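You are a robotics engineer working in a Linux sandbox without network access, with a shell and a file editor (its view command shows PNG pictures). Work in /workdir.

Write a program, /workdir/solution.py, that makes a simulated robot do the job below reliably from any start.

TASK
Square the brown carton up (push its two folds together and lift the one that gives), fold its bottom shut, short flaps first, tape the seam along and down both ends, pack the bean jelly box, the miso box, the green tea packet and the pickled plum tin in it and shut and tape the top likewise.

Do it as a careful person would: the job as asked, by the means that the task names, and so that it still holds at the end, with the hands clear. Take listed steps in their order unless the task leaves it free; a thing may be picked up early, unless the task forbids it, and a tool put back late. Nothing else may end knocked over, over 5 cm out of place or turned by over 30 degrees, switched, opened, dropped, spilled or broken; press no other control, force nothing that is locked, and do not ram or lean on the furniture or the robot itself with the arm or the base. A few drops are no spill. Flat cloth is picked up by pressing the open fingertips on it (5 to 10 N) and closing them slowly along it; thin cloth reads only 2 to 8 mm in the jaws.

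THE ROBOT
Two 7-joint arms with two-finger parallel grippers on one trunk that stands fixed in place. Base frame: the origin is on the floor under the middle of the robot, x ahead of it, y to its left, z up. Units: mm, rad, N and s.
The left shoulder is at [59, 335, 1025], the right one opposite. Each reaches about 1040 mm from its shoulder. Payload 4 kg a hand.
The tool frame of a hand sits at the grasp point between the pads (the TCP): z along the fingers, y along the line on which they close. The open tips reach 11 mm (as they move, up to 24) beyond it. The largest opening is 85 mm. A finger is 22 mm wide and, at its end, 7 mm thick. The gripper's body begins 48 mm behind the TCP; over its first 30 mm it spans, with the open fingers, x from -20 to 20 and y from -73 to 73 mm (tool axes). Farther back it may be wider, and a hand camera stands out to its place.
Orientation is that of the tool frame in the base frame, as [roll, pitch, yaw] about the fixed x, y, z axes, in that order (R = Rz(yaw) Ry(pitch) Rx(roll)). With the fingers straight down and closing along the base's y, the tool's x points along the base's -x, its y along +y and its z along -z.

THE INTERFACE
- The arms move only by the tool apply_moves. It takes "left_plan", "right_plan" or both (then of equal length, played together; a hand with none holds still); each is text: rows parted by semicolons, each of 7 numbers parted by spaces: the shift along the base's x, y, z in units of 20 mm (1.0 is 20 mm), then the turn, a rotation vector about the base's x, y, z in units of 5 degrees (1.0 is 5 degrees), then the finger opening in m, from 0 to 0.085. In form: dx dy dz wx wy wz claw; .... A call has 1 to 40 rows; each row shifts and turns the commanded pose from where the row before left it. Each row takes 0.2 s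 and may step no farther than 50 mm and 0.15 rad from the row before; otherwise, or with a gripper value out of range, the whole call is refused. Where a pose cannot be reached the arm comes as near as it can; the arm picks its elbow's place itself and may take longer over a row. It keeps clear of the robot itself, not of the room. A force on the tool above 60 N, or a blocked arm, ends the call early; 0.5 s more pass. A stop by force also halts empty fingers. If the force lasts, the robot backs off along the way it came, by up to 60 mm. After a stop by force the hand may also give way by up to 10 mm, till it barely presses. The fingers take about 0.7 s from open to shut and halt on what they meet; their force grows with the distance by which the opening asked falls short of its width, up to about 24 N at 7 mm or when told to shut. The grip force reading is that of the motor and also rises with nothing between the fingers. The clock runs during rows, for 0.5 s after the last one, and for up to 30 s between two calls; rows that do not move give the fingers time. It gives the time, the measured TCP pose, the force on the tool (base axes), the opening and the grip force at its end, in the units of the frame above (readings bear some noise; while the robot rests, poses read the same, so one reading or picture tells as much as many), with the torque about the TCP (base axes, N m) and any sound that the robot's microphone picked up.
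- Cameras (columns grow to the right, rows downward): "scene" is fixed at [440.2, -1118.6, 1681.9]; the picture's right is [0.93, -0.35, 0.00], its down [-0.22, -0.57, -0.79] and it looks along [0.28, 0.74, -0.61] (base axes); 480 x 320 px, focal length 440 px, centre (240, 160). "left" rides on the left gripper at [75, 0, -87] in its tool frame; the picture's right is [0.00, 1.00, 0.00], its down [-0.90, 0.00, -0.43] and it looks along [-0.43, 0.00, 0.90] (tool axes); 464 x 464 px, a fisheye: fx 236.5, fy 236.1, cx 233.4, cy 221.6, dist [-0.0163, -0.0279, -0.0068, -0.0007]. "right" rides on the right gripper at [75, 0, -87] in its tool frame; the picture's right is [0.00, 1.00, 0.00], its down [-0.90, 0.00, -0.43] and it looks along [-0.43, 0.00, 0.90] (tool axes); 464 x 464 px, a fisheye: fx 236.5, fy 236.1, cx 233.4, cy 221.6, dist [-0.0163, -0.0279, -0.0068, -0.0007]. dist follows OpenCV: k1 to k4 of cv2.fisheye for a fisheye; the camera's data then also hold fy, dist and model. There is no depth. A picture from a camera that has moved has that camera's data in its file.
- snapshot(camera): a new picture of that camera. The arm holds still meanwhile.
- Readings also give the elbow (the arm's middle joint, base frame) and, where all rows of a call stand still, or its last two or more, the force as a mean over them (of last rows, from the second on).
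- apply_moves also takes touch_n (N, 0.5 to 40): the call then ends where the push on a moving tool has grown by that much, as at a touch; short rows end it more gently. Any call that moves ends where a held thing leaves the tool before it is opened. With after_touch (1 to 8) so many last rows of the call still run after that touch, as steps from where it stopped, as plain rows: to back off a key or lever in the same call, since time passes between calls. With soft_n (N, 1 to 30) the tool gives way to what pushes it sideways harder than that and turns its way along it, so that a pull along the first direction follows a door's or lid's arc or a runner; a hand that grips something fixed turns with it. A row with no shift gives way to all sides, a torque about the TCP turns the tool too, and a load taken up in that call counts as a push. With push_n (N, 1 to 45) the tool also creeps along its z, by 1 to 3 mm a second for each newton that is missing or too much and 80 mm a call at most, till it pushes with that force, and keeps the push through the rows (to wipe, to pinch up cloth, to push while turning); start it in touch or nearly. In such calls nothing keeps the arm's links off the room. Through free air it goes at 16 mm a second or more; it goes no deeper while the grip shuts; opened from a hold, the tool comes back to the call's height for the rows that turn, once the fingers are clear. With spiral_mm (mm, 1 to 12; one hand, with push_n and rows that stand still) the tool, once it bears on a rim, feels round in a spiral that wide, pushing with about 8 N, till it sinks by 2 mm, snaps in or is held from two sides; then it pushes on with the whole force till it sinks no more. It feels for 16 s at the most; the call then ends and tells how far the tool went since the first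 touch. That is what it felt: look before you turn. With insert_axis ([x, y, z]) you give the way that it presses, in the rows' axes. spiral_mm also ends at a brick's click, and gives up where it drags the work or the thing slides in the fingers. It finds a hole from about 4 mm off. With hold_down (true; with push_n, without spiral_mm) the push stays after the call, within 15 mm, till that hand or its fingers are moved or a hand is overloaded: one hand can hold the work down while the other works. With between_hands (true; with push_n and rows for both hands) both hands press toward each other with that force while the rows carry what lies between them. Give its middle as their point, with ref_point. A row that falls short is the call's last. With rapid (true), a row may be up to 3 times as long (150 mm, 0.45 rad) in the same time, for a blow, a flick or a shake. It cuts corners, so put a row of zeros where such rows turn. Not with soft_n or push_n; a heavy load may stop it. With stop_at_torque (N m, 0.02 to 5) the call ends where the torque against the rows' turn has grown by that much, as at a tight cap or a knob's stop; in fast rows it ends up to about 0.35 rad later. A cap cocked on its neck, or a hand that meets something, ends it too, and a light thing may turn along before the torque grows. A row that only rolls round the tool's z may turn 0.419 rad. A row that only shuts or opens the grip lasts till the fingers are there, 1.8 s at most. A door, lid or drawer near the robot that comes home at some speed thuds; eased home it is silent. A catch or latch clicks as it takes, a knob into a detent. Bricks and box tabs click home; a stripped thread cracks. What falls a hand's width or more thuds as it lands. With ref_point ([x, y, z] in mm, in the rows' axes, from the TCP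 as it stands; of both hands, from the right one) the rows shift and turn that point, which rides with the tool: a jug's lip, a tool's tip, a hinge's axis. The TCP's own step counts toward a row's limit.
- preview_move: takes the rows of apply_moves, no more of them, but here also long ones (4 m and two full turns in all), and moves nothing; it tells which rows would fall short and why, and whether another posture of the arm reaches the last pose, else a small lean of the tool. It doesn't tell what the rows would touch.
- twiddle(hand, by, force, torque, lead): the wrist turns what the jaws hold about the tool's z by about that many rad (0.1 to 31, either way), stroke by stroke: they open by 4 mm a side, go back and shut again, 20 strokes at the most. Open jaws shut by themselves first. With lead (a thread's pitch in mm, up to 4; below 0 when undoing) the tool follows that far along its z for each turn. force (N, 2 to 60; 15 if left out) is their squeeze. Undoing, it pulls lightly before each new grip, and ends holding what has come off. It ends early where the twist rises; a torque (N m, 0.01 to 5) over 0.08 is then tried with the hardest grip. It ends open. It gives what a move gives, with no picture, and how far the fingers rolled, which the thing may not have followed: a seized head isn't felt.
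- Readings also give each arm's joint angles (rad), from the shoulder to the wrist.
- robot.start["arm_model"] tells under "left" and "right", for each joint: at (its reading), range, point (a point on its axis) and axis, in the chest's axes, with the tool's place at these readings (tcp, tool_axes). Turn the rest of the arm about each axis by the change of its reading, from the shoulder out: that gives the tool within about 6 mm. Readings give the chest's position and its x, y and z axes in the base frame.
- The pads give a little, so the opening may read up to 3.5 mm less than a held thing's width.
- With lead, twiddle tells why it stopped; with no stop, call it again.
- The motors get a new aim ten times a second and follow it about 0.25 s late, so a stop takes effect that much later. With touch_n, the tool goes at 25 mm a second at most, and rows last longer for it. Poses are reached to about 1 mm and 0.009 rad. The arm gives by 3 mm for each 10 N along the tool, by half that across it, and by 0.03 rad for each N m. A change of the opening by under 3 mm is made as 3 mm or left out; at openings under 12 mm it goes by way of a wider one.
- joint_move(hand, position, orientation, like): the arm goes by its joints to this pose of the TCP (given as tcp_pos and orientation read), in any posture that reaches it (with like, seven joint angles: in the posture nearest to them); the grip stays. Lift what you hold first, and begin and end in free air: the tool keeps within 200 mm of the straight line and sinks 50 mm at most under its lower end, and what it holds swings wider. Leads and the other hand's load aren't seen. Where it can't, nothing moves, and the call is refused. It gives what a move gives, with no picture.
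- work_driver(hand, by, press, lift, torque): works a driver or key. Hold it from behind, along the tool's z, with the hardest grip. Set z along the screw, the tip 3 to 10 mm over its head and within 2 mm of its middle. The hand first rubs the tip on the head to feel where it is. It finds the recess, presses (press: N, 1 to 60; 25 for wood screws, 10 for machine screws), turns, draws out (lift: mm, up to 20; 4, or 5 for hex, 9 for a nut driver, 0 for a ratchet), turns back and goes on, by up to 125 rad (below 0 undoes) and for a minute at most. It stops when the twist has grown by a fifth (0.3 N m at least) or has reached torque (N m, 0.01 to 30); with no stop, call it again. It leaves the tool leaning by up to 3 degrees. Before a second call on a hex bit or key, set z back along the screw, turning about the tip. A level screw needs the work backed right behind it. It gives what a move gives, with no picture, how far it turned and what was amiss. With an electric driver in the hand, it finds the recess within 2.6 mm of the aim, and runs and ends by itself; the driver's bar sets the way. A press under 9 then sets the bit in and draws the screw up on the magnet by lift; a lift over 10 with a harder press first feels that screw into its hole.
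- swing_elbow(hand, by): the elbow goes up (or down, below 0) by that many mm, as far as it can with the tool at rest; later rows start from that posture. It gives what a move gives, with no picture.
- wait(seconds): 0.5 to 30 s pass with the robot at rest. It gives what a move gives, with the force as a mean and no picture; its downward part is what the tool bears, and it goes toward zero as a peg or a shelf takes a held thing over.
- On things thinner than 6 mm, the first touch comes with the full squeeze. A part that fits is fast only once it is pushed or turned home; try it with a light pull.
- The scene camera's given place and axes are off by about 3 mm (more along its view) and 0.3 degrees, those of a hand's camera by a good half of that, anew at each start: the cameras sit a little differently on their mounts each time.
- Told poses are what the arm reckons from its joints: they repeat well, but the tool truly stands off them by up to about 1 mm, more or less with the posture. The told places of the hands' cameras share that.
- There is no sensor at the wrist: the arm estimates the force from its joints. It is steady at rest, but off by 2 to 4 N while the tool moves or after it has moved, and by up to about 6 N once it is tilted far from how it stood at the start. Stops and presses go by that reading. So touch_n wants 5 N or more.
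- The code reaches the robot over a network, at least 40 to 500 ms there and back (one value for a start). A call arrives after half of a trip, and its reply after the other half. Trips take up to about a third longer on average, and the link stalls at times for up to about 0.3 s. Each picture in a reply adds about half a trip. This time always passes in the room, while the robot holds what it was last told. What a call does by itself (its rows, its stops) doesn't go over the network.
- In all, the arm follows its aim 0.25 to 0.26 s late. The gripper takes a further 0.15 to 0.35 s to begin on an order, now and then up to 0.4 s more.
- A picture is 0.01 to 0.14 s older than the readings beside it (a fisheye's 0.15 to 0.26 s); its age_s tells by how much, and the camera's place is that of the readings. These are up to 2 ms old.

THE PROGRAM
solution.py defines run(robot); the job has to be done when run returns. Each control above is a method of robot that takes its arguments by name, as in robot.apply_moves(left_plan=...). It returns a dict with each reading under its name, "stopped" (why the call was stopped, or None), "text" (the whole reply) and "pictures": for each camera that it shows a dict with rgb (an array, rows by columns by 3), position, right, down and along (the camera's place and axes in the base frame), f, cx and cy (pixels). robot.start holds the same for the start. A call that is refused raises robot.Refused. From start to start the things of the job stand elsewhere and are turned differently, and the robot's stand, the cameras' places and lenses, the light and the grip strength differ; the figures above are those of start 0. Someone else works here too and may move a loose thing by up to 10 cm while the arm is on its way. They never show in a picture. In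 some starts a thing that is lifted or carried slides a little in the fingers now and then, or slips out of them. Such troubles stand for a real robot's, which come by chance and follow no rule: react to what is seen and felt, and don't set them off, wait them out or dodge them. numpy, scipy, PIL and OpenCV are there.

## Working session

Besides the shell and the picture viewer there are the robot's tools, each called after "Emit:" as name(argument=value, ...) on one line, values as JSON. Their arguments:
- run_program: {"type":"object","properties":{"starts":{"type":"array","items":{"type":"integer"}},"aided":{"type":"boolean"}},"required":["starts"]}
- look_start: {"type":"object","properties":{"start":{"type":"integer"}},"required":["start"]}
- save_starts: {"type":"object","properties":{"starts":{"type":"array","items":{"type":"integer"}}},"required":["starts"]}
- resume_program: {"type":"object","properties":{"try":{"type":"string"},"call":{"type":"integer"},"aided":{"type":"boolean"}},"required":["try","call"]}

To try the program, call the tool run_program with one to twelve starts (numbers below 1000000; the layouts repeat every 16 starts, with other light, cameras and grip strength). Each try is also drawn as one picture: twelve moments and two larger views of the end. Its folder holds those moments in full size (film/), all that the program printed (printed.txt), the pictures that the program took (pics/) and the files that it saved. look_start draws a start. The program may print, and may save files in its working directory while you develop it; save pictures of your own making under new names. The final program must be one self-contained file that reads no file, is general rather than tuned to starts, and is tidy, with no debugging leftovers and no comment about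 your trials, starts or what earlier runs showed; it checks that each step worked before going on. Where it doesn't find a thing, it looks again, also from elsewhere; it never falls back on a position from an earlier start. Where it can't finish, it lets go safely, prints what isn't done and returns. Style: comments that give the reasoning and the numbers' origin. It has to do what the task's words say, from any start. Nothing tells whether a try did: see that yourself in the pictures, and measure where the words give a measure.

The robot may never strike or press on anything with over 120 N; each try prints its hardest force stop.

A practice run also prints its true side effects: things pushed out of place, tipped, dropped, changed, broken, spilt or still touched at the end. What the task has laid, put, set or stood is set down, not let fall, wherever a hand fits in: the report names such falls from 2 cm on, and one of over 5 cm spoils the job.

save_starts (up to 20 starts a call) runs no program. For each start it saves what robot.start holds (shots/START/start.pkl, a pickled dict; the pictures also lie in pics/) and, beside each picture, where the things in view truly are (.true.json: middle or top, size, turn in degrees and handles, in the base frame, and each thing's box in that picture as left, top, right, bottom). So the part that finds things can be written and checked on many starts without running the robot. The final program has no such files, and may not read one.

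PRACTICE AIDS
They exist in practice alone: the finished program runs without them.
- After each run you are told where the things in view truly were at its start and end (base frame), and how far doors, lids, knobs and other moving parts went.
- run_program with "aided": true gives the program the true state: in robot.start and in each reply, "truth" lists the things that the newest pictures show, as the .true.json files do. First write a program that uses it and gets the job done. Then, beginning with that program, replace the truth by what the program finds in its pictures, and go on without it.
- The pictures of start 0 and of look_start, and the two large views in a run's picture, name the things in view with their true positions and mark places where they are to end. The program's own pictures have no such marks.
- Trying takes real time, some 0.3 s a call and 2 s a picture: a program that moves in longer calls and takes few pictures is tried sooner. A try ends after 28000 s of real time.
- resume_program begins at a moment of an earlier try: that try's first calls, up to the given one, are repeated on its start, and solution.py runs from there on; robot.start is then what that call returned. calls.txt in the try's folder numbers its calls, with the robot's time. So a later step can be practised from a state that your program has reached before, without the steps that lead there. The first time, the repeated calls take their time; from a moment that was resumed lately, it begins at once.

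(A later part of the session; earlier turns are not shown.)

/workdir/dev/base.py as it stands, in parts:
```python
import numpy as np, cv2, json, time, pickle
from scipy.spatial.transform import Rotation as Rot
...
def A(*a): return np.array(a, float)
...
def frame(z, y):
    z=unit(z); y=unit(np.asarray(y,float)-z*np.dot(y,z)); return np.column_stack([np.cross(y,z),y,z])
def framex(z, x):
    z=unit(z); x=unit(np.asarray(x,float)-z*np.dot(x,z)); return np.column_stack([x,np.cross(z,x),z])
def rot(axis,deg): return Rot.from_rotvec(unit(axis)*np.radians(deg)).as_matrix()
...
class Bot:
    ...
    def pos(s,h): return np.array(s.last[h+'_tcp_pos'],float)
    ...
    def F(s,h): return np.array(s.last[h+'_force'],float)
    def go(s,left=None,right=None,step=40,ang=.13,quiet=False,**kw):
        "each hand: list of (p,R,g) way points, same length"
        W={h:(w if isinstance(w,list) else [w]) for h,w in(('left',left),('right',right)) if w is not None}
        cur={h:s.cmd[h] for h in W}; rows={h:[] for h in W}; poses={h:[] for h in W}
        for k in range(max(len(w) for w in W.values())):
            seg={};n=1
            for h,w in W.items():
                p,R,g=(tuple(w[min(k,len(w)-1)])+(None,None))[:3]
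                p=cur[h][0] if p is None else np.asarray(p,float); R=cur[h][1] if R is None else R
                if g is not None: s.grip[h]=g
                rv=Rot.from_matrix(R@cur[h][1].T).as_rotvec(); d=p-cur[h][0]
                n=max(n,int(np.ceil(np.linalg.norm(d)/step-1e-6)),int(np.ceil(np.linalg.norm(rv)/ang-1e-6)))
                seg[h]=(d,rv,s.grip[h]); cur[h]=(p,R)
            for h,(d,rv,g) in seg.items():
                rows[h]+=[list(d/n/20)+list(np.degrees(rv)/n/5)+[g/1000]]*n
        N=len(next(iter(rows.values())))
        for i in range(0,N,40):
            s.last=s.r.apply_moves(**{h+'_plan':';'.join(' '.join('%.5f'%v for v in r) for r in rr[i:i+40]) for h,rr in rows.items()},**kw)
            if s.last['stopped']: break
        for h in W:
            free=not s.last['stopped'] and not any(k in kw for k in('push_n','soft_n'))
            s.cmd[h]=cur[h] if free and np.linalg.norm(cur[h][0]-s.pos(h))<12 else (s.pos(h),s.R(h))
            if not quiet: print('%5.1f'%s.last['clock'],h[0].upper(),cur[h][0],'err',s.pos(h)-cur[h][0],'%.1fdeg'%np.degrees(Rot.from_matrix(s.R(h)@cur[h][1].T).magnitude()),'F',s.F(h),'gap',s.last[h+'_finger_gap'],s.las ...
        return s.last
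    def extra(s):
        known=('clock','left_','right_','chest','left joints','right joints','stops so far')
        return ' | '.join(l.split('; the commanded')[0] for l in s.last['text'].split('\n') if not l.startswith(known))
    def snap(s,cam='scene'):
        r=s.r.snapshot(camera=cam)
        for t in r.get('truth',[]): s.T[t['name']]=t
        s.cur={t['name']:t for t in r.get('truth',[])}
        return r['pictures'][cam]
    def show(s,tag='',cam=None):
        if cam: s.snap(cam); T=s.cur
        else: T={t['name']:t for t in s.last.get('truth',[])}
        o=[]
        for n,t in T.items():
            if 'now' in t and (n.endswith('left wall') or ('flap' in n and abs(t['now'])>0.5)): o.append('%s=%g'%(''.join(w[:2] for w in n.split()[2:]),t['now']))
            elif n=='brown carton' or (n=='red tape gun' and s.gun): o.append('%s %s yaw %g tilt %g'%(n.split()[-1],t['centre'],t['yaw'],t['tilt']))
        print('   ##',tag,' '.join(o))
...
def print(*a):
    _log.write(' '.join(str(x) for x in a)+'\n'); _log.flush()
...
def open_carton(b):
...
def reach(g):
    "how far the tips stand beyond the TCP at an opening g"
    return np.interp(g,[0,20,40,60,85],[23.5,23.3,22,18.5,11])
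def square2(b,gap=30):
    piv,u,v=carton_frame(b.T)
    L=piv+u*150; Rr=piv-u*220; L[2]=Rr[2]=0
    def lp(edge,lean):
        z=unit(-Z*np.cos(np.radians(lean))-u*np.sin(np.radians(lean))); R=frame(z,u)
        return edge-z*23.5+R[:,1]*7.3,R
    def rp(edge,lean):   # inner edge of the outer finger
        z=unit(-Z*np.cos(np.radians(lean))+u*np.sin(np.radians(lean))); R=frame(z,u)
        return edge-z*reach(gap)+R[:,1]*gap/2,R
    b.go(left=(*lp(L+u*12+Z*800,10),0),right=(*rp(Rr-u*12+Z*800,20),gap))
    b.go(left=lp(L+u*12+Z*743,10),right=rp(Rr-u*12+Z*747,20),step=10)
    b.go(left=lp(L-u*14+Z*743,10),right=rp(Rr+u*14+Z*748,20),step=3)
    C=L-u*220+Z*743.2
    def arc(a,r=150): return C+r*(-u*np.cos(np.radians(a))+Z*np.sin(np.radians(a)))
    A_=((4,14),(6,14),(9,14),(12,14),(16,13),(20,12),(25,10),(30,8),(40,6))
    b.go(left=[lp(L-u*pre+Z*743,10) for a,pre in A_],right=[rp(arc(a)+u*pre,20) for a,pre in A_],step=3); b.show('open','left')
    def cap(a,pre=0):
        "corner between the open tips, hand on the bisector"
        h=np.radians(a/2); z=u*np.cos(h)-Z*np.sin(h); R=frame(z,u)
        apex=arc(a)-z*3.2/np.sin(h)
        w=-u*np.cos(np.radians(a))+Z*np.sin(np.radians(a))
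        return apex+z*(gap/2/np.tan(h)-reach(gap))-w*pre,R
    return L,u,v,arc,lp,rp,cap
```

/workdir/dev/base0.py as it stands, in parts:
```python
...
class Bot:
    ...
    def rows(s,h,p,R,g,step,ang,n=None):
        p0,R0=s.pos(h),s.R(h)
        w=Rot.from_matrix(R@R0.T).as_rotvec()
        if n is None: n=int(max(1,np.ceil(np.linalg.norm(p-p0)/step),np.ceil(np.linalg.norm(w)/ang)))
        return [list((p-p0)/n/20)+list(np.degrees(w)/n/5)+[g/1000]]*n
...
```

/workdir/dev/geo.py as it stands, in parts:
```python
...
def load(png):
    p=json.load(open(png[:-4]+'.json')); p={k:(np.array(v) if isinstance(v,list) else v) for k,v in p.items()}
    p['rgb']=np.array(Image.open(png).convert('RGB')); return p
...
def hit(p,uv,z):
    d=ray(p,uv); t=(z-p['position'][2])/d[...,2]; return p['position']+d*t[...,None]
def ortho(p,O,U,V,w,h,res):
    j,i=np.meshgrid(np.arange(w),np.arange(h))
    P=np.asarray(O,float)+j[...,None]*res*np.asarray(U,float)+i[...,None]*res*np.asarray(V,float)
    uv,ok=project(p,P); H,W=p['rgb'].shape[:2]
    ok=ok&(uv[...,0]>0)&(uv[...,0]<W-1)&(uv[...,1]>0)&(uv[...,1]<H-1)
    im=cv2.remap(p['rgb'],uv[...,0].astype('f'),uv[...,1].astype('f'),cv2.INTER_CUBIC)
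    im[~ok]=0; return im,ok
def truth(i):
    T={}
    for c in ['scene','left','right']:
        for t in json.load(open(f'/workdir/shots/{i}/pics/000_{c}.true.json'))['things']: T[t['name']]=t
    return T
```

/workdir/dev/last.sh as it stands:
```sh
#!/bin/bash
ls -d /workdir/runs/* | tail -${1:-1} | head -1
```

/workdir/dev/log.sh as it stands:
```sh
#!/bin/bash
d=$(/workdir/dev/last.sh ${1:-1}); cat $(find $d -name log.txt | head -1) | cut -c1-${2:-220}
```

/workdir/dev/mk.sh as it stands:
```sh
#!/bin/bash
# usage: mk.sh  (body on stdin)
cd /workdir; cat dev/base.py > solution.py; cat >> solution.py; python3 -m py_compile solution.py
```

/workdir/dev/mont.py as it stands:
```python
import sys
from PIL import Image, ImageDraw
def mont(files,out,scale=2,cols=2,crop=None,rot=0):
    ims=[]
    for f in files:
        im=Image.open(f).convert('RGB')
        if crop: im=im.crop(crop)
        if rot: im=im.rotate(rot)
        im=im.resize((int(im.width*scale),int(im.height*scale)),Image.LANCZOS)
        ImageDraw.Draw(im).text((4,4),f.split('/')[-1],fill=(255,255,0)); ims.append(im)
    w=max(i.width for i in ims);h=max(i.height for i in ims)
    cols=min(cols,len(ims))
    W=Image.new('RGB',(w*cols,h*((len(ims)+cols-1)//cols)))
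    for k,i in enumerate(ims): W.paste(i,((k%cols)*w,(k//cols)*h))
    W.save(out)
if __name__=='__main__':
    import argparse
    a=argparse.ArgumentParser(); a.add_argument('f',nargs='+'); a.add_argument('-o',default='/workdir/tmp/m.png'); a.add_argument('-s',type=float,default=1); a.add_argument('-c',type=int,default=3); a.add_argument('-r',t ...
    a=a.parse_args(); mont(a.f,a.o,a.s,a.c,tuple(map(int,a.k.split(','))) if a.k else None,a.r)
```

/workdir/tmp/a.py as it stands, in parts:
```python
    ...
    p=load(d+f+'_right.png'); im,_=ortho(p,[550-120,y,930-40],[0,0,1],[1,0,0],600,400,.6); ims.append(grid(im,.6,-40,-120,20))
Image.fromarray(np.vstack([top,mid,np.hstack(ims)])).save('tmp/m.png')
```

View /workdir/runs/013_start4/film.png

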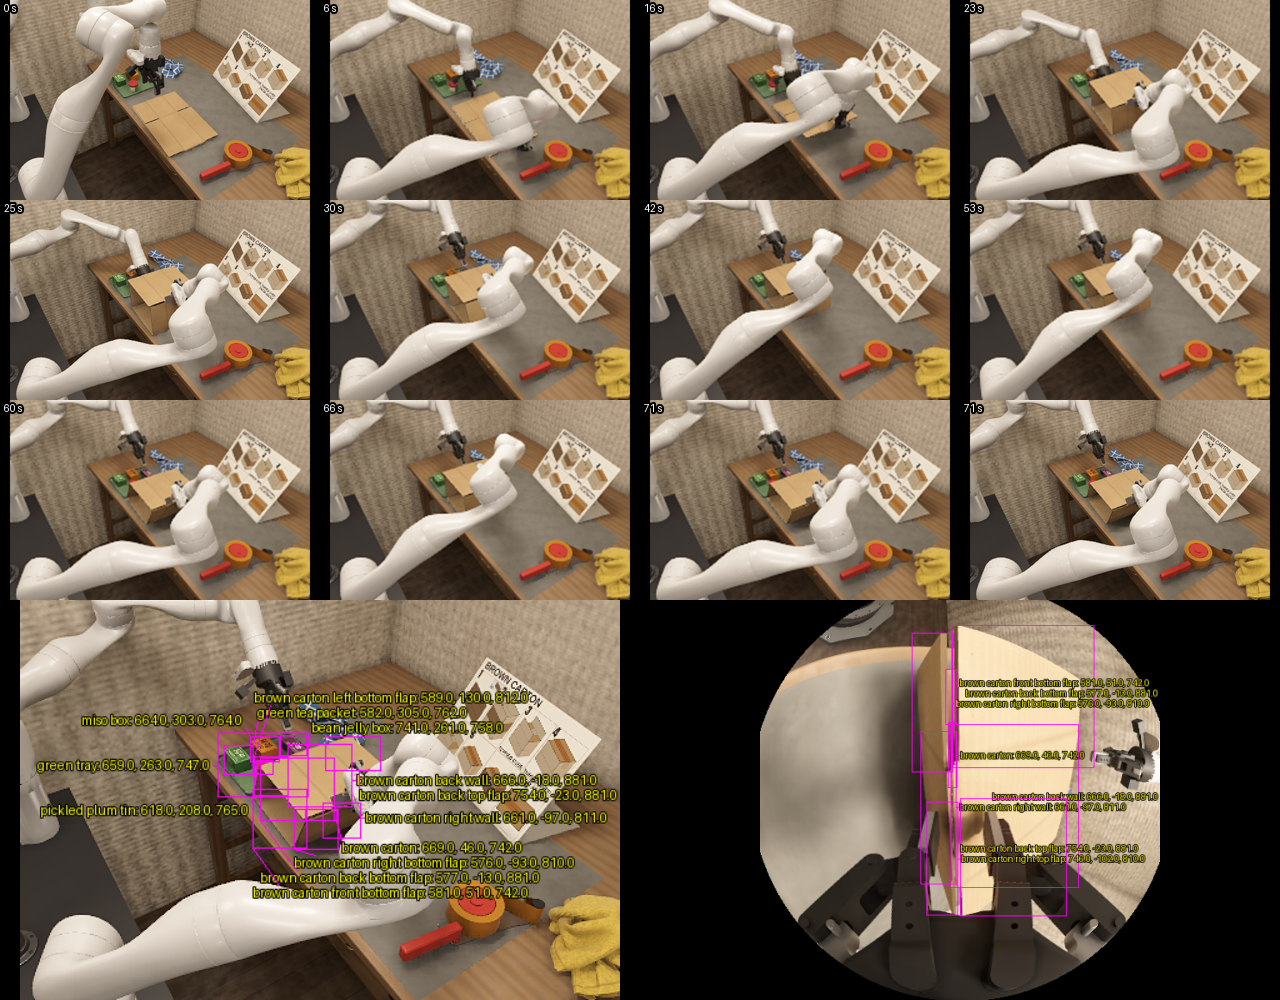

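```bash
cd /workdir; cat > tmp/o.py <<'EOF'
import sys; sys.path.insert(0,'dev')
from geo import *
ims=[]
for i in (0,4,3,10):
    acc=None
    for c in ('scene',):
        p=load(f'shots/{i}/pics/000_{c}.png')
        im,ok=ortho(p,[1500,1200,740],[0,-1,0],[-1,0,0],600,400,4)
    im=np.ascontiguousarray(im)
    for y in range(-1000,1201,200):
        cv2.line(im,(int((1200-y)/4),0),(int((1200-y)/4),400),(0,255,255),1); cv2.putText(im,str(y),(int((1200-y)/4)+2,12),0,0.35,(255,255,0))
    for x in range(0,1501,200):
        cv2.line(im,(0,int((1500-x)/4)),(600,int((1500-x)/4)),(0,255,255),1); cv2.putText(im,str(x),(2,int((1500-x)/4)-2),0,0.35,(255,255,0))
    ims.append(im)
Image.fromarray(np.vstack([np.hstack(ims[:2]),np.hstack(ims[2:])])).save('tmp/m.png')
EOF
python3 tmp/o.py
```

```text
(no output)
```

View /workdir/tmp/m.png

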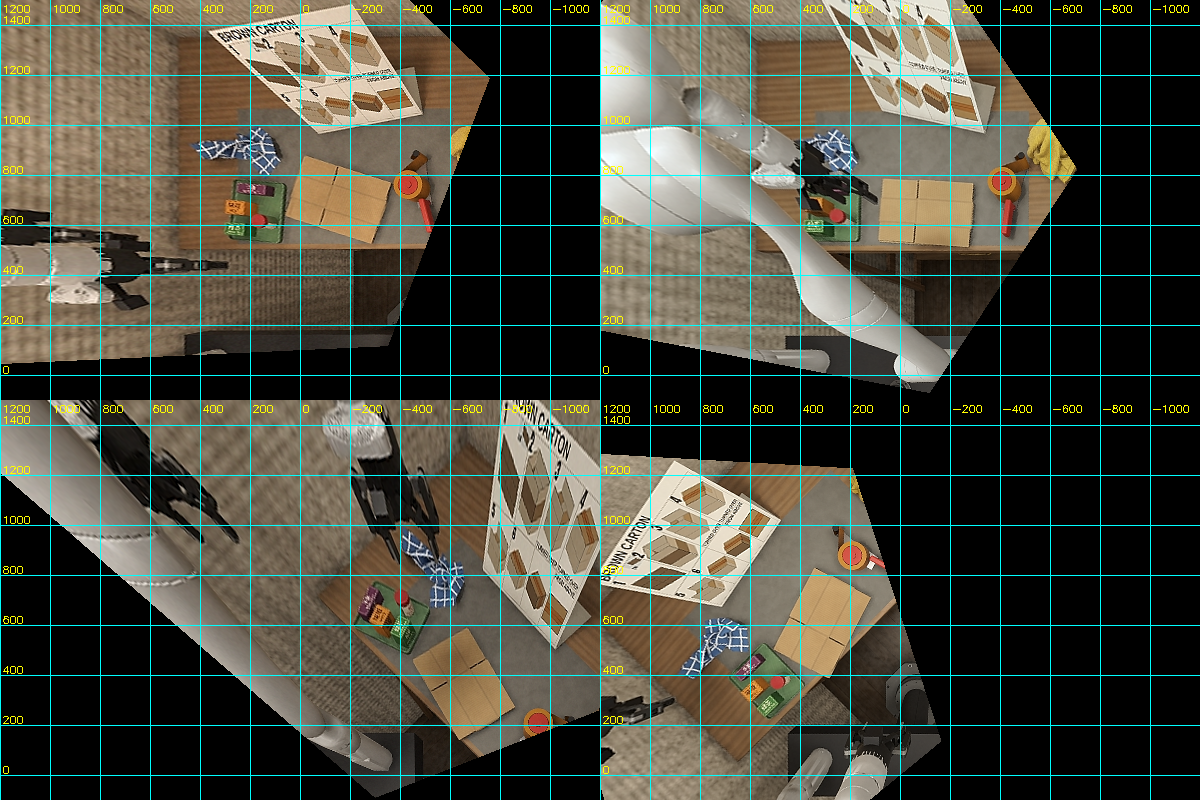

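```bash
cd /workdir; cat > tmp/o.py <<'EOF'
import sys; sys.path.insert(0,'dev')
from geo import *
p=load('start0/pics/000_scene.png')
for uv in ((60,588),(320,527)): print(hit(p,np.array(uv)/2.2,0))
for uv in ((665,180),(260,280),(1050,480)): print(hit(p,np.array(uv)/2.2,740))
for i in range(16):
    s=pickle.load(open(f'shots/{i}/start.pkl','rb')); T=truth(i)
    print(i,s['left_tcp_pos'],s['left_elbow'],s['right_tcp_pos'],s['right_elbow'],'| tray',T['green tray']['centre'][:2],T['green tray']['yaw'],'cart',T['brown carton']['centre'][:2],T['brown carton']['yaw'],'gun',T.get('red tape gun',{}).get('centre'),T.get('red tape gun',{}).get('yaw'))
print(s['arm_model'])
EOF
python3 tmp/o.py; python3 dev/mont.py shots/3/pics/000_scene.png shots/8/pics/000_scene.png shots/10/pics/000_scene.png shots/12/pics/000_scene.png -s 1.3 -c 2
```

```text
[-28.34 507.05  -0.  ]
[533.18 482.1    0.  ]
[1352.87  480.63  740.  ]
[506.59 395.67 740.  ]
[1440.83 -490.96  740.  ]Traceback (most recent call last):
  File "/workdir/tmp/o.py", line 8, in <module>
    print(i,s['left_tcp_pos'],s['left_elbow'],s['right_tcp_pos'],s['right_elbow'],'| tray',T['green tray']['centre'][:2],T['green tray']['yaw'],'cart',T['brown carton']['centre'][:2],T['brown carton']['yaw'],'gun',T.get('red tape gun',{}).get('centre'),T.get('red tape gun',{}).get('yaw'))
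                                                                                                                                                       ~^^^^^^^^^^^^^^^^
KeyError: 'brown carton'
```

View /workdir/tmp/m.png

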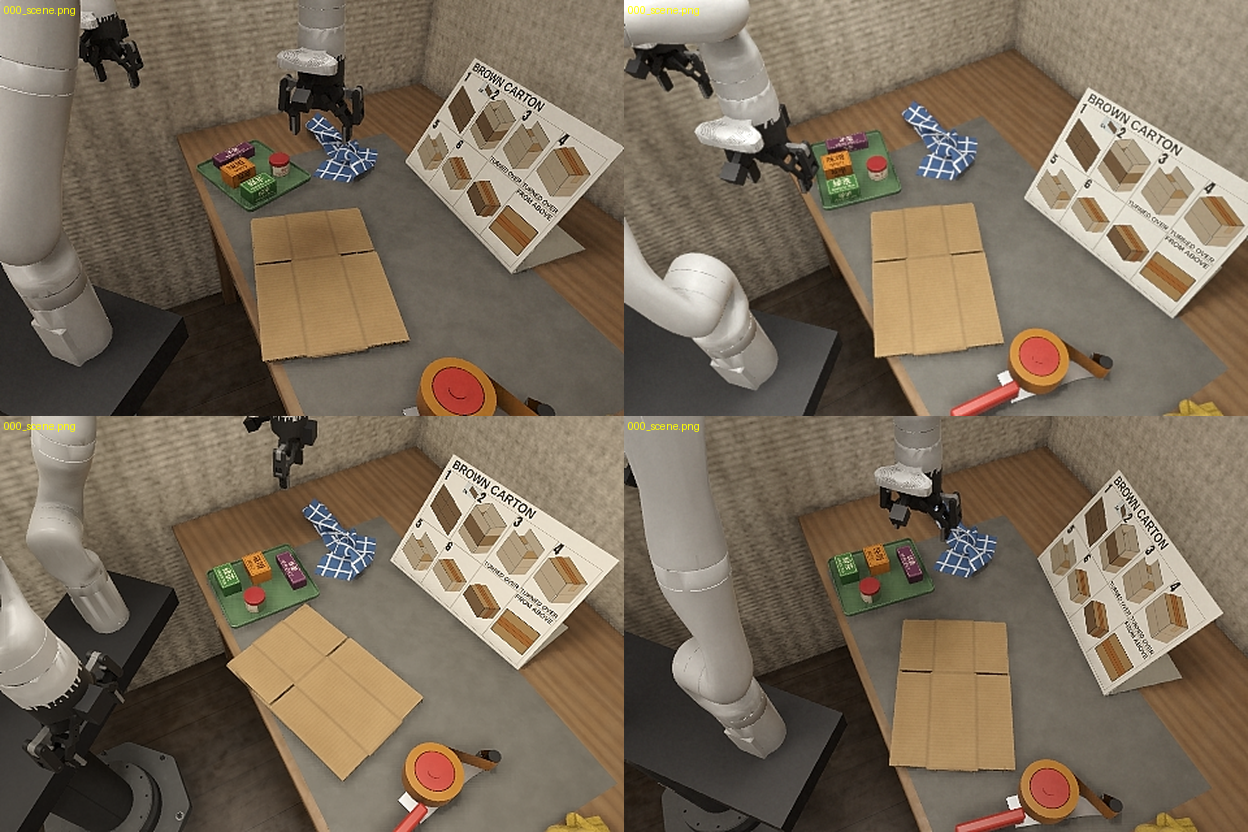

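```bash
cd /workdir; cat > tmp/o.py <<'EOF'
import sys; sys.path.insert(0,'dev')
from geo import *
for i in range(16):
    s=pickle.load(open(f'shots/{i}/start.pkl','rb')); T=truth(i)
    t=T['brown carton left wall']; v=-np.array(t['axis']); u=np.cross([0,0,1],v); L=np.array(t['pivot'])+u*150
    f=lambda a:' '.join('%4d'%x for x in a)
    g=T.get('red tape gun')
    print(i,'L',f(s['left_tcp_pos']),'el',f(s['left_elbow']),'R',f(s['right_tcp_pos']),'| tray',f(T['green tray']['centre'][:2]),T['green tray']['yaw'],'Lfold',f(L[:2]),'v %d'%np.degrees(np.arctan2(v[1],v[0])),'gun',(f(g['centre'][:2]),g['yaw']) if g else None, 'card',[ (k,f(T[k]['centre'])) for k in T if 'card' in k.split() or 'shirt' in k or 'towel' in k])
print(s['arm_model'])
EOF
python3 tmp/o.py
```

```text
0 L  514  176 1028 el  276  376 1382 R  438 -138 1068 | tray  654  160 -95.0 Lfold  756   16 v -18 gun None card []
1 L  475  262 1024 el  189  356 1424 R  420 -185 1068 | tray  653  207 168.0 Lfold  691    1 v -13 gun None card []
2 L  492  228  994 el  229  364 1408 R  427 -170 1076 | tray  631  184 3.0 Lfold  684  -28 v -13 gun None card []Traceback (most recent call last):
  File "/workdir/tmp/o.py", line 8, in <module>
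    print(i,'L',f(s['left_tcp_pos']),'el',f(s['left_elbow']),'R',f(s['right_tcp_pos']),'| tray',f(T['green tray']['centre'][:2]),T['green tray']['yaw'],'Lfold',f(L[:2]),'v %d'%np.degrees(np.arctan2(v[1],v[0])),'gun',(f(g['centre'][:2]),g['yaw']) if g else None, 'card',[ (k,f(T[k]['centre'])) for k in T if 'card' in k.split() or 'shirt' in k or 'towel' in k])
                                                                                                  ~^^^^^^^^^^^^^^
KeyError: 'green tray'
```

```bash
cd /workdir; cat > tmp/o.py <<'EOF'
import sys; sys.path.insert(0,'dev')
from geo import *
for i in range(16):
    s=pickle.load(open(f'shots/{i}/start.pkl','rb')); T=truth(i)
    f=lambda a:' '.join('%4d'%x for x in a)
    t=T['brown carton left wall']; v=-np.array(t['axis']); u=np.cross([0,0,1],v); L=np.array(t['pivot'])+u*150
    g=T.get('red tape gun'); tr=T.get('green tray')
    print(i,'L',f(s['left_tcp_pos']),'el',f(s['left_elbow']),'R',f(s['right_tcp_pos']),'| tray',(f(tr['centre'][:2]),tr['yaw']) if tr else None,'Lfold',f(L[:2]),'v %d'%np.degrees(np.arctan2(v[1],v[0])),'gun',(f(g['centre'][:2]),g['yaw']) if g else None)
print(s['arm_model'])
p=load('shots/3/pics/000_scene.png'); print(p['position'])
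EOF
python3 tmp/o.py
```

```text
0 L  514  176 1028 el  276  376 1382 R  438 -138 1068 | tray (' 654  160', -95.0) Lfold  756   16 v -18 gun None
1 L  475  262 1024 el  189  356 1424 R  420 -185 1068 | tray (' 653  207', 168.0) Lfold  691    1 v -13 gun None
2 L  492  228  994 el  229  364 1408 R  427 -170 1076 | tray (' 631  184', 3.0) Lfold  684  -28 v -13 gun None
3 L  534  -94  983 el  295  109 1295 R  430 -629 1016 | tray None Lfold  508 -565 v -59 gun None
4 L  515  303  998 el  258  477 1366 R  528 -124 1008 | tray (' 659  261', -91.0) Lfold  665   80 v -4 gun (' 705 -434', -8.0)
5 L  423  178 1082 el  151  330 1436 R  520 -157 1014 | tray (' 641  154', -91.0) Lfold  671   28 v 8 gun None
6 L  425  173 1077 el  162  339 1433 R  487 -239 1003 | tray (' 646  144', -92.0) Lfold  689   13 v -10 gun (' 688 -453', -4.0)
7 L  560  280  980 el  281  398 1375 R  508 -191  979 | tray (' 645  185', 100.0) Lfold  680    5 v 0 gun None
8 L  454  -70 1054 el  235  154 1365 R  260 -378 1068 | tray (' 598 -329', -57.0) Lfold  516 -539 v -68 gun None
9 L  517  167 1003 el  280  363 1382 R  509 -188  987 | tray (' 649  134', -89.0) Lfold  663  -27 v 5 gun (' 699 -475', -22.0)
10 L  428  655 1017 el  228  424 1399 R  376    3 1052 | tray (' 377  541', -46.0) Lfold  444  406 v 61 gun None
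11 L  352  526 1010 el  123  347 1440 R  376    5 1053 | tray (' 422  564', -47.0) Lfold  574  497 v 36 gun None
12 L  375  -33 1047 el  172  200 1409 R  426 -548 1082 | tray (' 545 -373', -138.0) Lfold  480 -605 v -70 gun None
13 L  469  504 1060 el  204  342 1420 R  499 -334  983 | tray (' 431  502', -45.0) Lfold  547  414 v 45 gun None
14 L  513  180 1046 el  250  349 1400 R  551 -299  988 | tray (' 655  146', -94.0) Lfold  689   -4 v -2 gun (' 716 -436', -3.0)
15 L  512  180 1038 el  259  361 1395 R  499 -214  984 | tray (' 653  139', -90.0) Lfold  722  -24 v -5 gun None
{'left': {'at': [-0.11973, 0.50737, -0.7292, 1.34286, 0.33475, 1.41476, 2.54469], 'range': [[-3.05433, 3.05433], [-2.19911, 2.19911], [-3.05433, 3.05433], [0.03491, 2.53073], [-3.05433, 3.05433], [-2.04204, 2.04204], [-3.05433, 3.05433]], 'point': [[60.0, 330.0, -128.4], [59.4, 335.3, 0.0], [160.1, 353.9, 183.9], [258.4, 360.9, 369.8], [425.6, 240.0, 339.5], [512.0, 181.0, 323.0], [512.0, 180.9, 155.6]], 'axis': [[0.0, 0.0, -1.0], [-0.1194, 0.9928, 0.0], [0.4824, 0.058, 0.874], [0.4891, 0.8099, -0.3237], [0.8169, -0.5555, -0.1555], [0.5624, 0.8269, 0.0008], [0.0005, 0.0007, -1.0]], 'slides': [False, False, False, False, False, False, False], 'tcp': [512.1, 181.0, 13.5], 'tool_axes': [[-1.0, 0.0004, -0.0005], [0.0004, 1.0, 0.0007], [0.0005, 0.0007, -1.0]]}, 'right': {'at': [-0.29828, 0.54664, -0.88191, 1.53886, 0.43511, 1.26117, 2.49582], 'range': [[-3.05433, 3.05433], [-2.19911, 2.19911], [-3.05433, 3.05433], [0.03491, 2.53073], [-3.05433, 3.05433], [-2.04204, 2.04204], [-3.05433, 3.05433]], 'point': [[60.0, -330.0, -128.4], [58.4, -335.1, 0.0], [161.1, -373.4, 179.7], [262.8, -400.4, 362.0], [418.6, -275.8, 301.4], [499.2, -214.9, 269.3], [499.4, -214.7, 101.9]], 'axis': [[0.0, 0.0, 1.0], [0.2938, 0.9559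, 0.0], [-0.4969, 0.1527, -0.8543], [-0.4437, 0.8013, 0.4013], [-0.7613, -0.5732, 0.303], [-0.6016, 0.7988, -0.0003], [-0.0017, -0.0009, 1.0]], 'slides': [False, False, False, False, False, False, False], 'tcp': [499.6, -214.5, -40.2], 'tool_axes': [[-1.0, 0.0003, -0.0017], [0.0003, 1.0, 0.0009], [0.0017, 0.0009, -1.0]]}}
[-224.7 -869.  1436.4]
```

```bash
cd /workdir; python3 - <<'EOF'
s=open('dev/base.py').read()
i=s.index("    def go(s,"); j=s.index("    def extra(s)")
new='''    def go(s,left=None,right=None,step=40,ang=.13,quiet=False,resume=True,**kw):
        "each hand: list of (p,R,g) way points, same length"
        W={h:(w if isinstance(w,list) else [w]) for h,w in(('left',left),('right',right)) if w is not None}
        cur={h:s.cmd[h] for h in W}; poses={h:[] for h in W}
        for k in range(max(len(w) for w in W.values())):
            seg={};n=1
            for h,w in W.items():
                p,R,g=(tuple(w[min(k,len(w)-1)])+(None,None))[:3]
                p=cur[h][0] if p is None else np.asarray(p,float); R=cur[h][1] if R is None else R
                if g is not None: s.grip[h]=g
                rv=Rot.from_matrix(R@cur[h][1].T).as_rotvec(); d=p-cur[h][0]
                n=max(n,int(np.ceil(np.linalg.norm(d)/step-1e-6)),int(np.ceil(np.linalg.norm(rv)/ang-1e-6)))
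                seg[h]=(cur[h],d,rv,s.grip[h]); cur[h]=(p,R)
            for h,(c,d,rv,g) in seg.items():
                poses[h]+=[(c[0]+d*t/n,Rot.from_rotvec(rv*t/n).as_matrix()@c[1],g) for t in range(1,n+1)]
        N=len(next(iter(poses.values()))); i=0
        while i<N:
            plan={}
            for h in W:
                c=s.cmd[h]; rows=[]
                for p,R,g in poses[h][i:i+40]:
                    rv=Rot.from_matrix(R@c[1].T).as_rotvec(); d=p-c[0]
                    if np.linalg.norm(rv)>.149: rv*=.149/np.linalg.norm(rv)
                    if np.linalg.norm(d)>49.5: d*=49.5/np.linalg.norm(d)
                    rows.append(' '.join('%.5f'%v for v in (*d/20,*np.degrees(rv)/5,g/1000))); c=(c[0]+d,Rot.from_rotvec(rv).as_matrix()@c[1])
                plan[h+'_plan']=';'.join(rows); s.cmd[h]=c
            s.last=s.r.apply_moves(**plan,**kw); st=s.last['stopped']
            _rec.append((dict(plan),{k:v for k,v in s.last.items() if k.startswith(('left','right'))})); pickle.dump(_rec,open('rec.pkl','wb'))
            short='out of reach' in s.last['text'] or 'fell short' in s.last['text']
            if st or short or any(k in kw for k in('push_n','soft_n')):
                for h in W: s.cmd[h]=(s.pos(h),s.R(h))
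            if st and 'left the tool' in s.last['text'] and resume:
                m=re.search(r'row (\\d+)',s.last['text'][s.last['text'].index('stopped in'):]); print('     (resume after row',m.group(1),')'); i+=int(m.group(1)); i=min(i,N-1); continue
            if st or short: break
            i+=40
        for h in W:
            if not quiet: print('%5.1f'%s.last['clock'],h[0].upper(),cur[h][0],'err',s.pos(h)-cur[h][0],'%.1fdeg'%np.degrees(Rot.from_matrix(s.R(h)@cur[h][1].T).magnitude()),'F',s.F(h),'gap',s.last[h+'_finger_gap'],s.last[h+'_finger_force'],'el',np.array(s.last[h+'_elbow']).astype(int),s.extra()[:150])
        return s.last
    def swing(s,h,by):
        s.last=s.r.swing_elbow(hand=h,by=by); print('swing',h,by,s.last[h+'_elbow'],s.extra()[:150])
'''
s=s[:i]+new+s[j:]
s=s.replace("import numpy as np, cv2, json, time, pickle","import numpy as np, cv2, json, time, pickle, re\n_rec=[]")
s=s[:s.index("def square2")]+'''def square2(b,gap=30):
    L,u,v,arc,pose=open_carton(b)
    def outer(a,r=135): return arc(a,r)+3.2*(-u*np.sin(np.radians(a))-Z*np.cos(np.radians(a)))
    b.go(left=pose(L+Z*753,1,45),right=pose(outer(45,145),-1,45),step=5,ang=.06); b.show(45)
    b.go(right=[pose(outer(a,138),-1,45) for a in (55,65,75,85,90)],step=8); b.show(90)
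    def cap(a,pre=0):
        "corner between the open tips, hand on the bisector"
        h=np.radians(a/2); z=u*np.cos(h)-Z*np.sin(h); R=frame(z,u)
        apex=arc(a)-z*3.2/np.sin(h)
        w=-u*np.cos(np.radians(a))+Z*np.sin(np.radians(a))
        return apex+z*(gap/2/np.tan(h)-reach(gap))-w*pre,R,gap
    p,R,g=cap(93,-6)
    b.go(right=[(p,R,gap),(None,),(None,),(None,),cap(96,6)],step=4); b.show(96)
    b.go(left=[pose(L+u*30+Z*780,1,45),pose(L+u*120+Z*1020,1,10)],step=30); b.show('left away')
    b.go(right=[cap(a,5) for a in (105,115,125,135,142)],step=8); b.show('over')
    b.go(right=[cap(a,3) for a in (125,115,105,95,85)]+[cap(75,-8)],step=8); b.show('free')
    p,R,g=cap(75,-8)
    b.go(right=(p-R[:,2]*60,R)); b.show('clear','right')
    return L,u,v
'''
open('dev/base.py','w').write(s)
EOF
dev/mk.sh <<'EOF'
def run(robot):
    b=Bot(robot); b.snap('right'); b.snap('left'); b.swing('left',60)
    L,u,v=square2(b)
    t=b.T['brown carton back bottom flap']; print(t)
    # pinch the back bottom flap from its tip
    H=A(*t['pivot']); z=rot(Z,25)@v; R=framex(z,u); p=H-v*58-u*20; p[2]=t['centre'][2]
    b.go(right=[(A(p[0]-80,p[1]-150,1020),rot(Z,25)@rot(u,-40)@framex(v,u),40),(p-z*70,R)]); b.show('before','right')
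    b.go(right=(p,R),step=10); b.go(right=[(None,None,0)]*2); b.show('pinched','scene')
EOF
```

```text
(no output)
```

Emit:
run_program(starts=[4], aided=true)

```text
start 4: the program ran to its end; ended at 56 s after 21 calls; force stops 0; side effects: carton back bottom is still touched; picture: runs/014_start4/film.png
truly, at the start (base frame, mm): brown carton middle [657.0, -30.0, 742.0], turned -94.0 degrees; bean jelly box middle [741.0, 259.0, 758.0], turned -91.0 degrees; brown carton inside top [613.0, -27.0, 818.0], turned -94.0 degrees; miso box middle [664.0, 301.0, 764.0], turned -91.0 degrees; green tea packet middle [582.0, 302.0, 762.0], turned -91.0 degrees; pickled plum tin middle [618.0, 205.0, 765.0], turned -91.0 degrees; brown carton back bottom flap middle [558.0, -173.0, 751.0], turned to 0.0 degrees (shut 90.0, open 0.0); brown carton front bottom flap middle [569.0, -24.0, 742.0], turned to 0.0 degrees (shut 90.0, open 0.0); brown carton back wall middle [647.0, -180.0, 751.0], turned to 178.0 degrees (shut 90.0, open 0.0); green tray middle [659.0, 261.0, 747.0], turned -91.0 degrees; brown carton left bottom flap middle [575.0, 11.0, 748.0], turned to 0.0 degrees (shut 90.0, open 0.0); brown carton left wall middle [660.0, 5.0, 748.0], turned to 2.0 degrees (shut 90.0, open 0.0); brown carton back top flap middle [735.0, -186.0, 751.0], turned to 0.0 degrees (shut 90.0, open 0.0); brown carton front top flap middle [746.0, -36.0, 742.0], turned to 0.0 degrees (shut 90.0, open 0.0); brown carton left top flap middle [745.0, -1.0, 748.0], turned to 0.0 degrees (shut 90.0, open 0.0); red tape gun middle [705.0, -434.0, 769.0], turned -8.0 degrees
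truly, at the end (base frame, mm): brown carton middle [674.0, 48.0, 742.0], turned -91.0 degrees; bean jelly box middle [741.0, 260.0, 758.0], turned -91.0 degrees; brown carton inside top [629.0, 49.0, 819.0], turned -91.0 degrees; miso box middle [664.0, 302.0, 764.0], turned -91.0 degrees; green tea packet middle [582.0, 303.0, 762.0], turned -91.0 degrees; pickled plum tin middle [618.0, 212.0, 765.0], turned -92.0 degrees; brown carton back bottom flap middle [587.0, 16.0, 877.0], turned to 22.3 degrees (shut 90.0, open 0.0); brown carton right bottom flap middle [586.0, -81.0, 816.0], turned to -2.6 degrees (shut 90.0, open 0.0); brown carton back wall middle [673.0, 14.0, 892.0], turned to 103.3 degrees (shut 90.0, open 0.0); brown carton right wall middle [671.0, -81.0, 816.0], turned to 76.7 degrees (shut 90.0, open 0.0); brown carton front bottom flap middle [585.0, 50.0, 742.0], turned to 0.4 degrees (shut 90.0, open 0.0); brown carton left bottom flap middle [590.0, 144.0, 817.0], turned to 1.3 degrees (shut 90.0, open 0.0); brown carton back top flap middle [761.0, 12.0, 892.0], turned to 0.0 degrees (shut 90.0, open 0.0); brown carton right top flap middle [756.0, -82.0, 817.0], turned to -0.0 degrees (shut 90.0, open 0.0); brown carton left wall middle [675.0, 143.0, 817.0], turned to 76.7 degrees (shut 90.0, open 0.0); brown carton left top flap middle [760.0, 141.0, 818.0], turned to 0.1 degrees (shut 90.0, open 0.0)
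truly, parts that move: brown carton back bottom flap turns from 90 (shut) to 0 (open) degrees: 0 at the start, 0 to 30 on the way, 22.3 at the end; brown carton front bottom flap turns from 90 (shut) to 0 (open) degrees: 0 at the start, 0 to 0.4 on the way, 0.4 at the end; brown carton back wall turns from 90 (shut) to 0 (open) degrees: 178 at the start, 53 to 178 on the way, 103.3 at the end; brown carton left bottom flap turns from 90 (shut) to 0 (open) degrees: 0 at the start, 0 to 1.4 on the way, 1.3 at the end; brown carton left wall turns from 90 (shut) to 0 (open) degrees: 2 at the start, 2 to 127 on the way, 76.7 at the end; brown carton back top flap turns from 90 (shut) to 0 (open) degrees: 0 at the start, 0 to 0 on the way, 0 at the end; brown carton front top flap turns from 90 (shut) to 0 (open) degrees: 0 at the start, 0 to 0.2 on the way, 0.2 at the end; brown carton left top flap turns from 90 (shut) to 0 (open) degrees: 0 at the start, 0 to 0.1 on the way, 0.1 at the end
```

```bash
cd /workdir; dev/log.sh 1 300
```

```text
swing left 60 [223.0, 361.9, 1410.9] 
  5.8 L [667.1 102.8 821.9] err [0.  0.9 1.3] 0.3deg F [-1.2 -0.3 -0.9] gap 0.0 19.4 el [ 412  287 1249] 
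  5.8 R [ 637.9 -314.5  820.8] err [0.5 0.9 0.4] 0.2deg F [-1.7  0.  -1.2] gap 0.0 20.4 el [ 369 -487 1262] 
  8.4 L [667.1 102.8 764.9] err [-0.1  1.   0.4] 0.3deg F [-1.  -1.2 -0.3] gap 0.0 19.6 el [ 427  285 1223] 
  8.4 R [ 637.9 -314.5  769.4] err [ 0.8 -0.7  0.5] 0.2deg F [-1.7 -0.5 -0.5] gap 0.0 20.3 el [ 385 -500 1229] 
 10.8 L [665.3  76.9 764.9] err [ 2.6 11.7  0.3] 1.2deg F [-0.9 13.7  2. ] gap 0.0 19.5 el [ 429  269 1219] 
 10.8 R [ 639.7 -288.6  770.3] err [  0.9 -10.4  -0.4] 1.2deg F [ -2.  -11.5   0.1] gap 0.0 19.9 el [ 391 -486 1232] 
 18.8 L [665.8  84.9 764.9] err [1.5 5.3 1.4] 0.5deg F [0.3 7.7 1.4] gap 0.0 19.7 el [ 428  274 1220] 
 18.8 R [ 641.6 -261.6  860.4] err [ 0.4 -4.1  0.9] 0.6deg F [-1.6 -6.8  1.3] gap 0.0 20.2 el [ 370 -464 1276] 
   ## open carton [659.0, -31.0, 742.0] yaw -94 tilt 0 lewa=40.3
 21.9 L [667.  101.4 764.5] err [0.  1.7 0.2] 0.3deg F [ 0.5  4.  -1.7] gap 0.0 19.7 el [ 442  488 1100] 
 21.9 R [ 641.3 -266.1  854.9] err [ 0.7 -2.   1.5] 0.5deg F [-2.4 -5.4  1.5] gap 0.0 20.1 el [ 347 -613 1144] 
   ## 45 carton [658.0, -26.0, 746.0] yaw -94 tilt 2 lewa=43.8
 26.1 R [ 648.4 -164.7  892.7] err [ 0.4 -0.7 -0.2] 0.2deg F [-2.6 -2.1  0.3] gap 0.0 20.1 el [ 382 -563 1163] 
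   ## 90 carton [658.0, -33.0, 742.0] yaw -94 tilt 0 lewa=90.1
 29.7 R [ 650.5 -133.8  896.4] err [ 0.5 -2.2  0.3] 0.2deg F [-3.1 -4.3  2.5] gap 32.3 0.1 el [ 392 -532 1181] 
   ## 96 carton [658.0, -34.0, 747.0] yaw -94 tilt 3 lewa=100
 32.7 L [ 674.6  210.6 1041.9] err [-1.4 -0.4  0.6] 0.2deg F [-0.8 -0.6  0.2] gap 0.0 19.3 el [ 396  382 1273] 
   ## left away carton [663.0, 44.0, 750.0] yaw -93 tilt 4 lewa=72.4 lebofl=1
 36.9 R [657.6 -32.6 852.2] err [0.4 0.1 0.3] 0.3deg F [-2.2 -2.2  1.7] gap 30.1 0.1 el [ 435 -352 1214] 
   ## over carton [664.0, 40.0, 742.0] yaw -91 tilt 0 lewa=127 lebofl=1.4
 42.7 R [ 646.8 -187.2  900.9] err [ 0.3  0.  -0. ] 0.0deg F [-3.7 -0.2  0.4] gap 30.1 0.0 el [ 366 -598 1131] 
   ## free carton [663.0, 47.0, 742.0] yaw -91 tilt 0 lewa=65.1 lebofl=1.3
 43.8 R [ 643.5 -234.7  937.4] err [-0.1  0.5 -0.8] 0.0deg F [-2.3 -0.5  1. ] gap 30.1 0.0 el [ 344 -616 1147] 
   ## clear carton [663.0, 47.0, 742.0] yaw -91 tilt 0 lewa=65.1 lebofl=1.3
{'name': 'brown carton back bottom flap', 'centre': [573.0, -14.0, 882.0], 'handles': [[542.0, -49.0, 882.0]], 'moves': 'turns', 'axis': [-0.02, -1.0, 0.0], 'pivot': [611.0, -15.0, 882.0], 'now': 0.0, 'shut_open': [90.0, 0.0]}
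 49.3 R [486.4 -56.  882. ] err [ -11.4 -112.6  122. ] 35.9deg F [-2.7 -3.7  2.4] gap 40.0 0.1 el [ 437 -485  920] right hand out of reach, approached as far as the arm can: row 15 (row 15: joint 6, 7 at its end (1 is at the shoulder); short by 11.0 mm and 0.035 ra
   ## before carton [663.0, 47.0, 742.0] yaw -91 tilt 0 lewa=65.1 lebofl=1.3
 54.1 R [551.7 -30.9 882. ] err [-0.9  0.3  2.3] 0.2deg F [-5.6 -3.4  7.5] gap 41.9 0.1 el [ 471 -366  944] 
 55.7 R [551.7 -30.9 882. ] err [-0.4  0.5  1. ] 0.1deg F [-3.  -2.7  3.5] gap 0.0 20.1 el [ 471 -368  944] 
   ## pinched carton [674.0, 48.0, 742.0] yaw -91 tilt 0 babofl=22.3 ribofl=-2.6 lebofl=1.3 lewa=76.7
```

```bash
cd /workdir; cat > dev/kin.py <<'EOF'
import numpy as np, pickle
from scipy.spatial.transform import Rotation as Rot
np.set_printoptions(precision=3, suppress=True, linewidth=200)
CHEST=np.array([0,0,1024.6])
def rodr(a,t):
    K=np.array([[0,-a[2],a[1]],[a[2],0,-a[0]],[-a[1],a[0],0]]); return np.eye(3)+np.sin(t)*K+(1-np.cos(t))*K@K
class Arm:
    def __init__(s,m):
        s.at=np.array(m['at']); s.rng=np.array(m['range']); s.P=np.array(m['point'])+CHEST
        s.ax=np.array(m['axis']); s.ax/=np.linalg.norm(s.ax,axis=1)[:,None]; s.tcp=np.array(m['tcp'])+CHEST
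        s.R0=Rot.from_matrix(np.array(m['tool_axes']).T).as_matrix()
    def fk(s,q):
        R=np.eye(3); t=np.zeros(3); P=[];Ax=[]
        for i in range(7):
            P.append(R@s.P[i]+t); Ax.append(R@s.ax[i])
            Q=rodr(s.ax[i],q[i]-s.at[i]); t=R@(s.P[i]-Q@s.P[i])+t; R=R@Q
        return R@s.tcp+t,R@s.R0,np.array(P),np.array(Ax)
    def jac(s,q):
        p,R,P,Ax=s.fk(q); return p,R,P,np.vstack([np.cross(Ax,p-P).T/1000,Ax.T])
def arms(i=4):
    st=pickle.load(open(f'/workdir/shots/{i}/start.pkl','rb')); return {h:Arm(st['arm_model'][h]) for h in('left','right')},st
def swivel(S,E,W):
    "0 = elbow straight up, positive toward +y side when reaching ahead"
    d=(W-S)/np.linalg.norm(W-S); up=np.array([0,0,1.])-d*d[2]; up/=np.linalg.norm(up); side=np.cross(up,d)
    return np.degrees(np.arctan2((E-S)@side,(E-S)@up))
EOF
cat > tmp/k.py <<'EOF'
import sys; sys.path.insert(0,'dev')
from kin import *
A,st=arms(4)
rec=pickle.load(open('runs/014_start4/rec.pkl','rb'))
prev=None
for plan,r in rec:
    for h in('left','right'):
        if prev is not None and h+'_plan' in plan:
            a=A[h]; q=np.array(prev[h+'_joint angles']); p,R,_,_=a.fk(q)
            rows=[np.array(x.split(),float) for x in plan[h+'_plan'].split(';')]
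            for row in rows:
                for k in range(4):
                    p=p+row[:3]*5; R=Rot.from_rotvec(np.radians(row[3:6]*5)/4).as_matrix()@R
                    for it in range(2):
                        p1,R1,P,J=a.jac(q); e=np.r_[(p-p1)/1000,Rot.from_matrix(R@R1.T).as_rotvec()]
                        q=q+np.linalg.pinv(J)@e
            q1=np.array(r[h+'_joint angles']); P=a.fk(q)[2]; P1=a.fk(q1)[2]
            print(h[0],len(rows),q1,'swivel true %.1f  minnorm %.1f'%(swivel(P1[1],P1[3],P1[5]),swivel(P[1],P[3],P[5])),'fk err %.1f'%np.linalg.norm(a.fk(q1)[0]-r[h+'_tcp_pos']))
    prev=r
EOF
python3 tmp/k.py
```

```text
l 6 [ 0.136  1.084 -0.33   1.051  0.147  0.998  2.841] swivel true 17.9  minnorm 17.6 fk err 0.6
r 6 [-0.464  1.07  -0.721  1.33   0.457  0.922  2.85 ] swivel true -36.3  minnorm -33.4 fk err 0.8
l 9 [ 0.176  1.096 -0.318  1.014  0.154  1.019  2.803] swivel true 17.4  minnorm 17.8 fk err 0.7
r 9 [-0.422  1.063 -0.707  1.33   0.463  0.913  2.803] swivel true -35.5  minnorm -36.0 fk err 0.7
l 37 [ 0.162  1.091 -0.328  1.028  0.152  1.009  2.815] swivel true 17.8  minnorm 17.4 fk err 0.4
r 37 [-0.387  0.942 -0.77   1.265  0.4    1.079  2.766] swivel true -36.0  minnorm -35.5 fk err 0.9
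l 11 [-0.374  1.403 -1.023  1.11   0.284  0.918  3.061] swivel true 58.4  minnorm 41.1 fk err 0.5
r 11 [-0.757  1.299 -1.227  1.276  0.414  1.052  2.95 ] swivel true -66.0  minnorm -54.5 fk err 0.5
r 18 [-0.602  1.25  -1.272  1.299  0.445  0.97   2.758] swivel true -66.7  minnorm -63.7 fk err 0.7
r 15 [-0.524  1.201 -1.237  1.29   0.459  0.953  2.686] swivel true -63.7  minnorm -63.8 fk err 0.4
l 11 [-0.133  0.953 -1.002  0.607  0.613  1.74   2.789] swivel true 51.5  minnorm 42.4 fk err 0.9
r 18 [-0.038  1.117 -0.951  1.051  0.602  1.091  2.386] swivel true -48.8  minnorm -48.7 fk err 0.3
r 26 [-0.695  1.33  -1.339  1.304  0.394  0.984  2.859] swivel true -72.2  minnorm -72.6 fk err 0.5
r 2 [-0.763  1.292 -1.377  1.25   0.365  1.112  2.885] swivel true -73.1  minnorm -73.1 fk err 0.5
r 20 [-0.372  1.829 -0.674  2.393  1.424 -2.051  3.063] swivel true -64.1  minnorm -152.1 fk err 0.3
r 20 [-0.07   1.777 -1.08   2.292  0.403 -1.955  2.916] swivel true -80.5  minnorm -88.7 fk err 0.8
r 2 [-0.073  1.777 -1.08   2.292  0.4   -1.946  2.911] swivel true -80.5  minnorm -80.5 fk err 0.5
```

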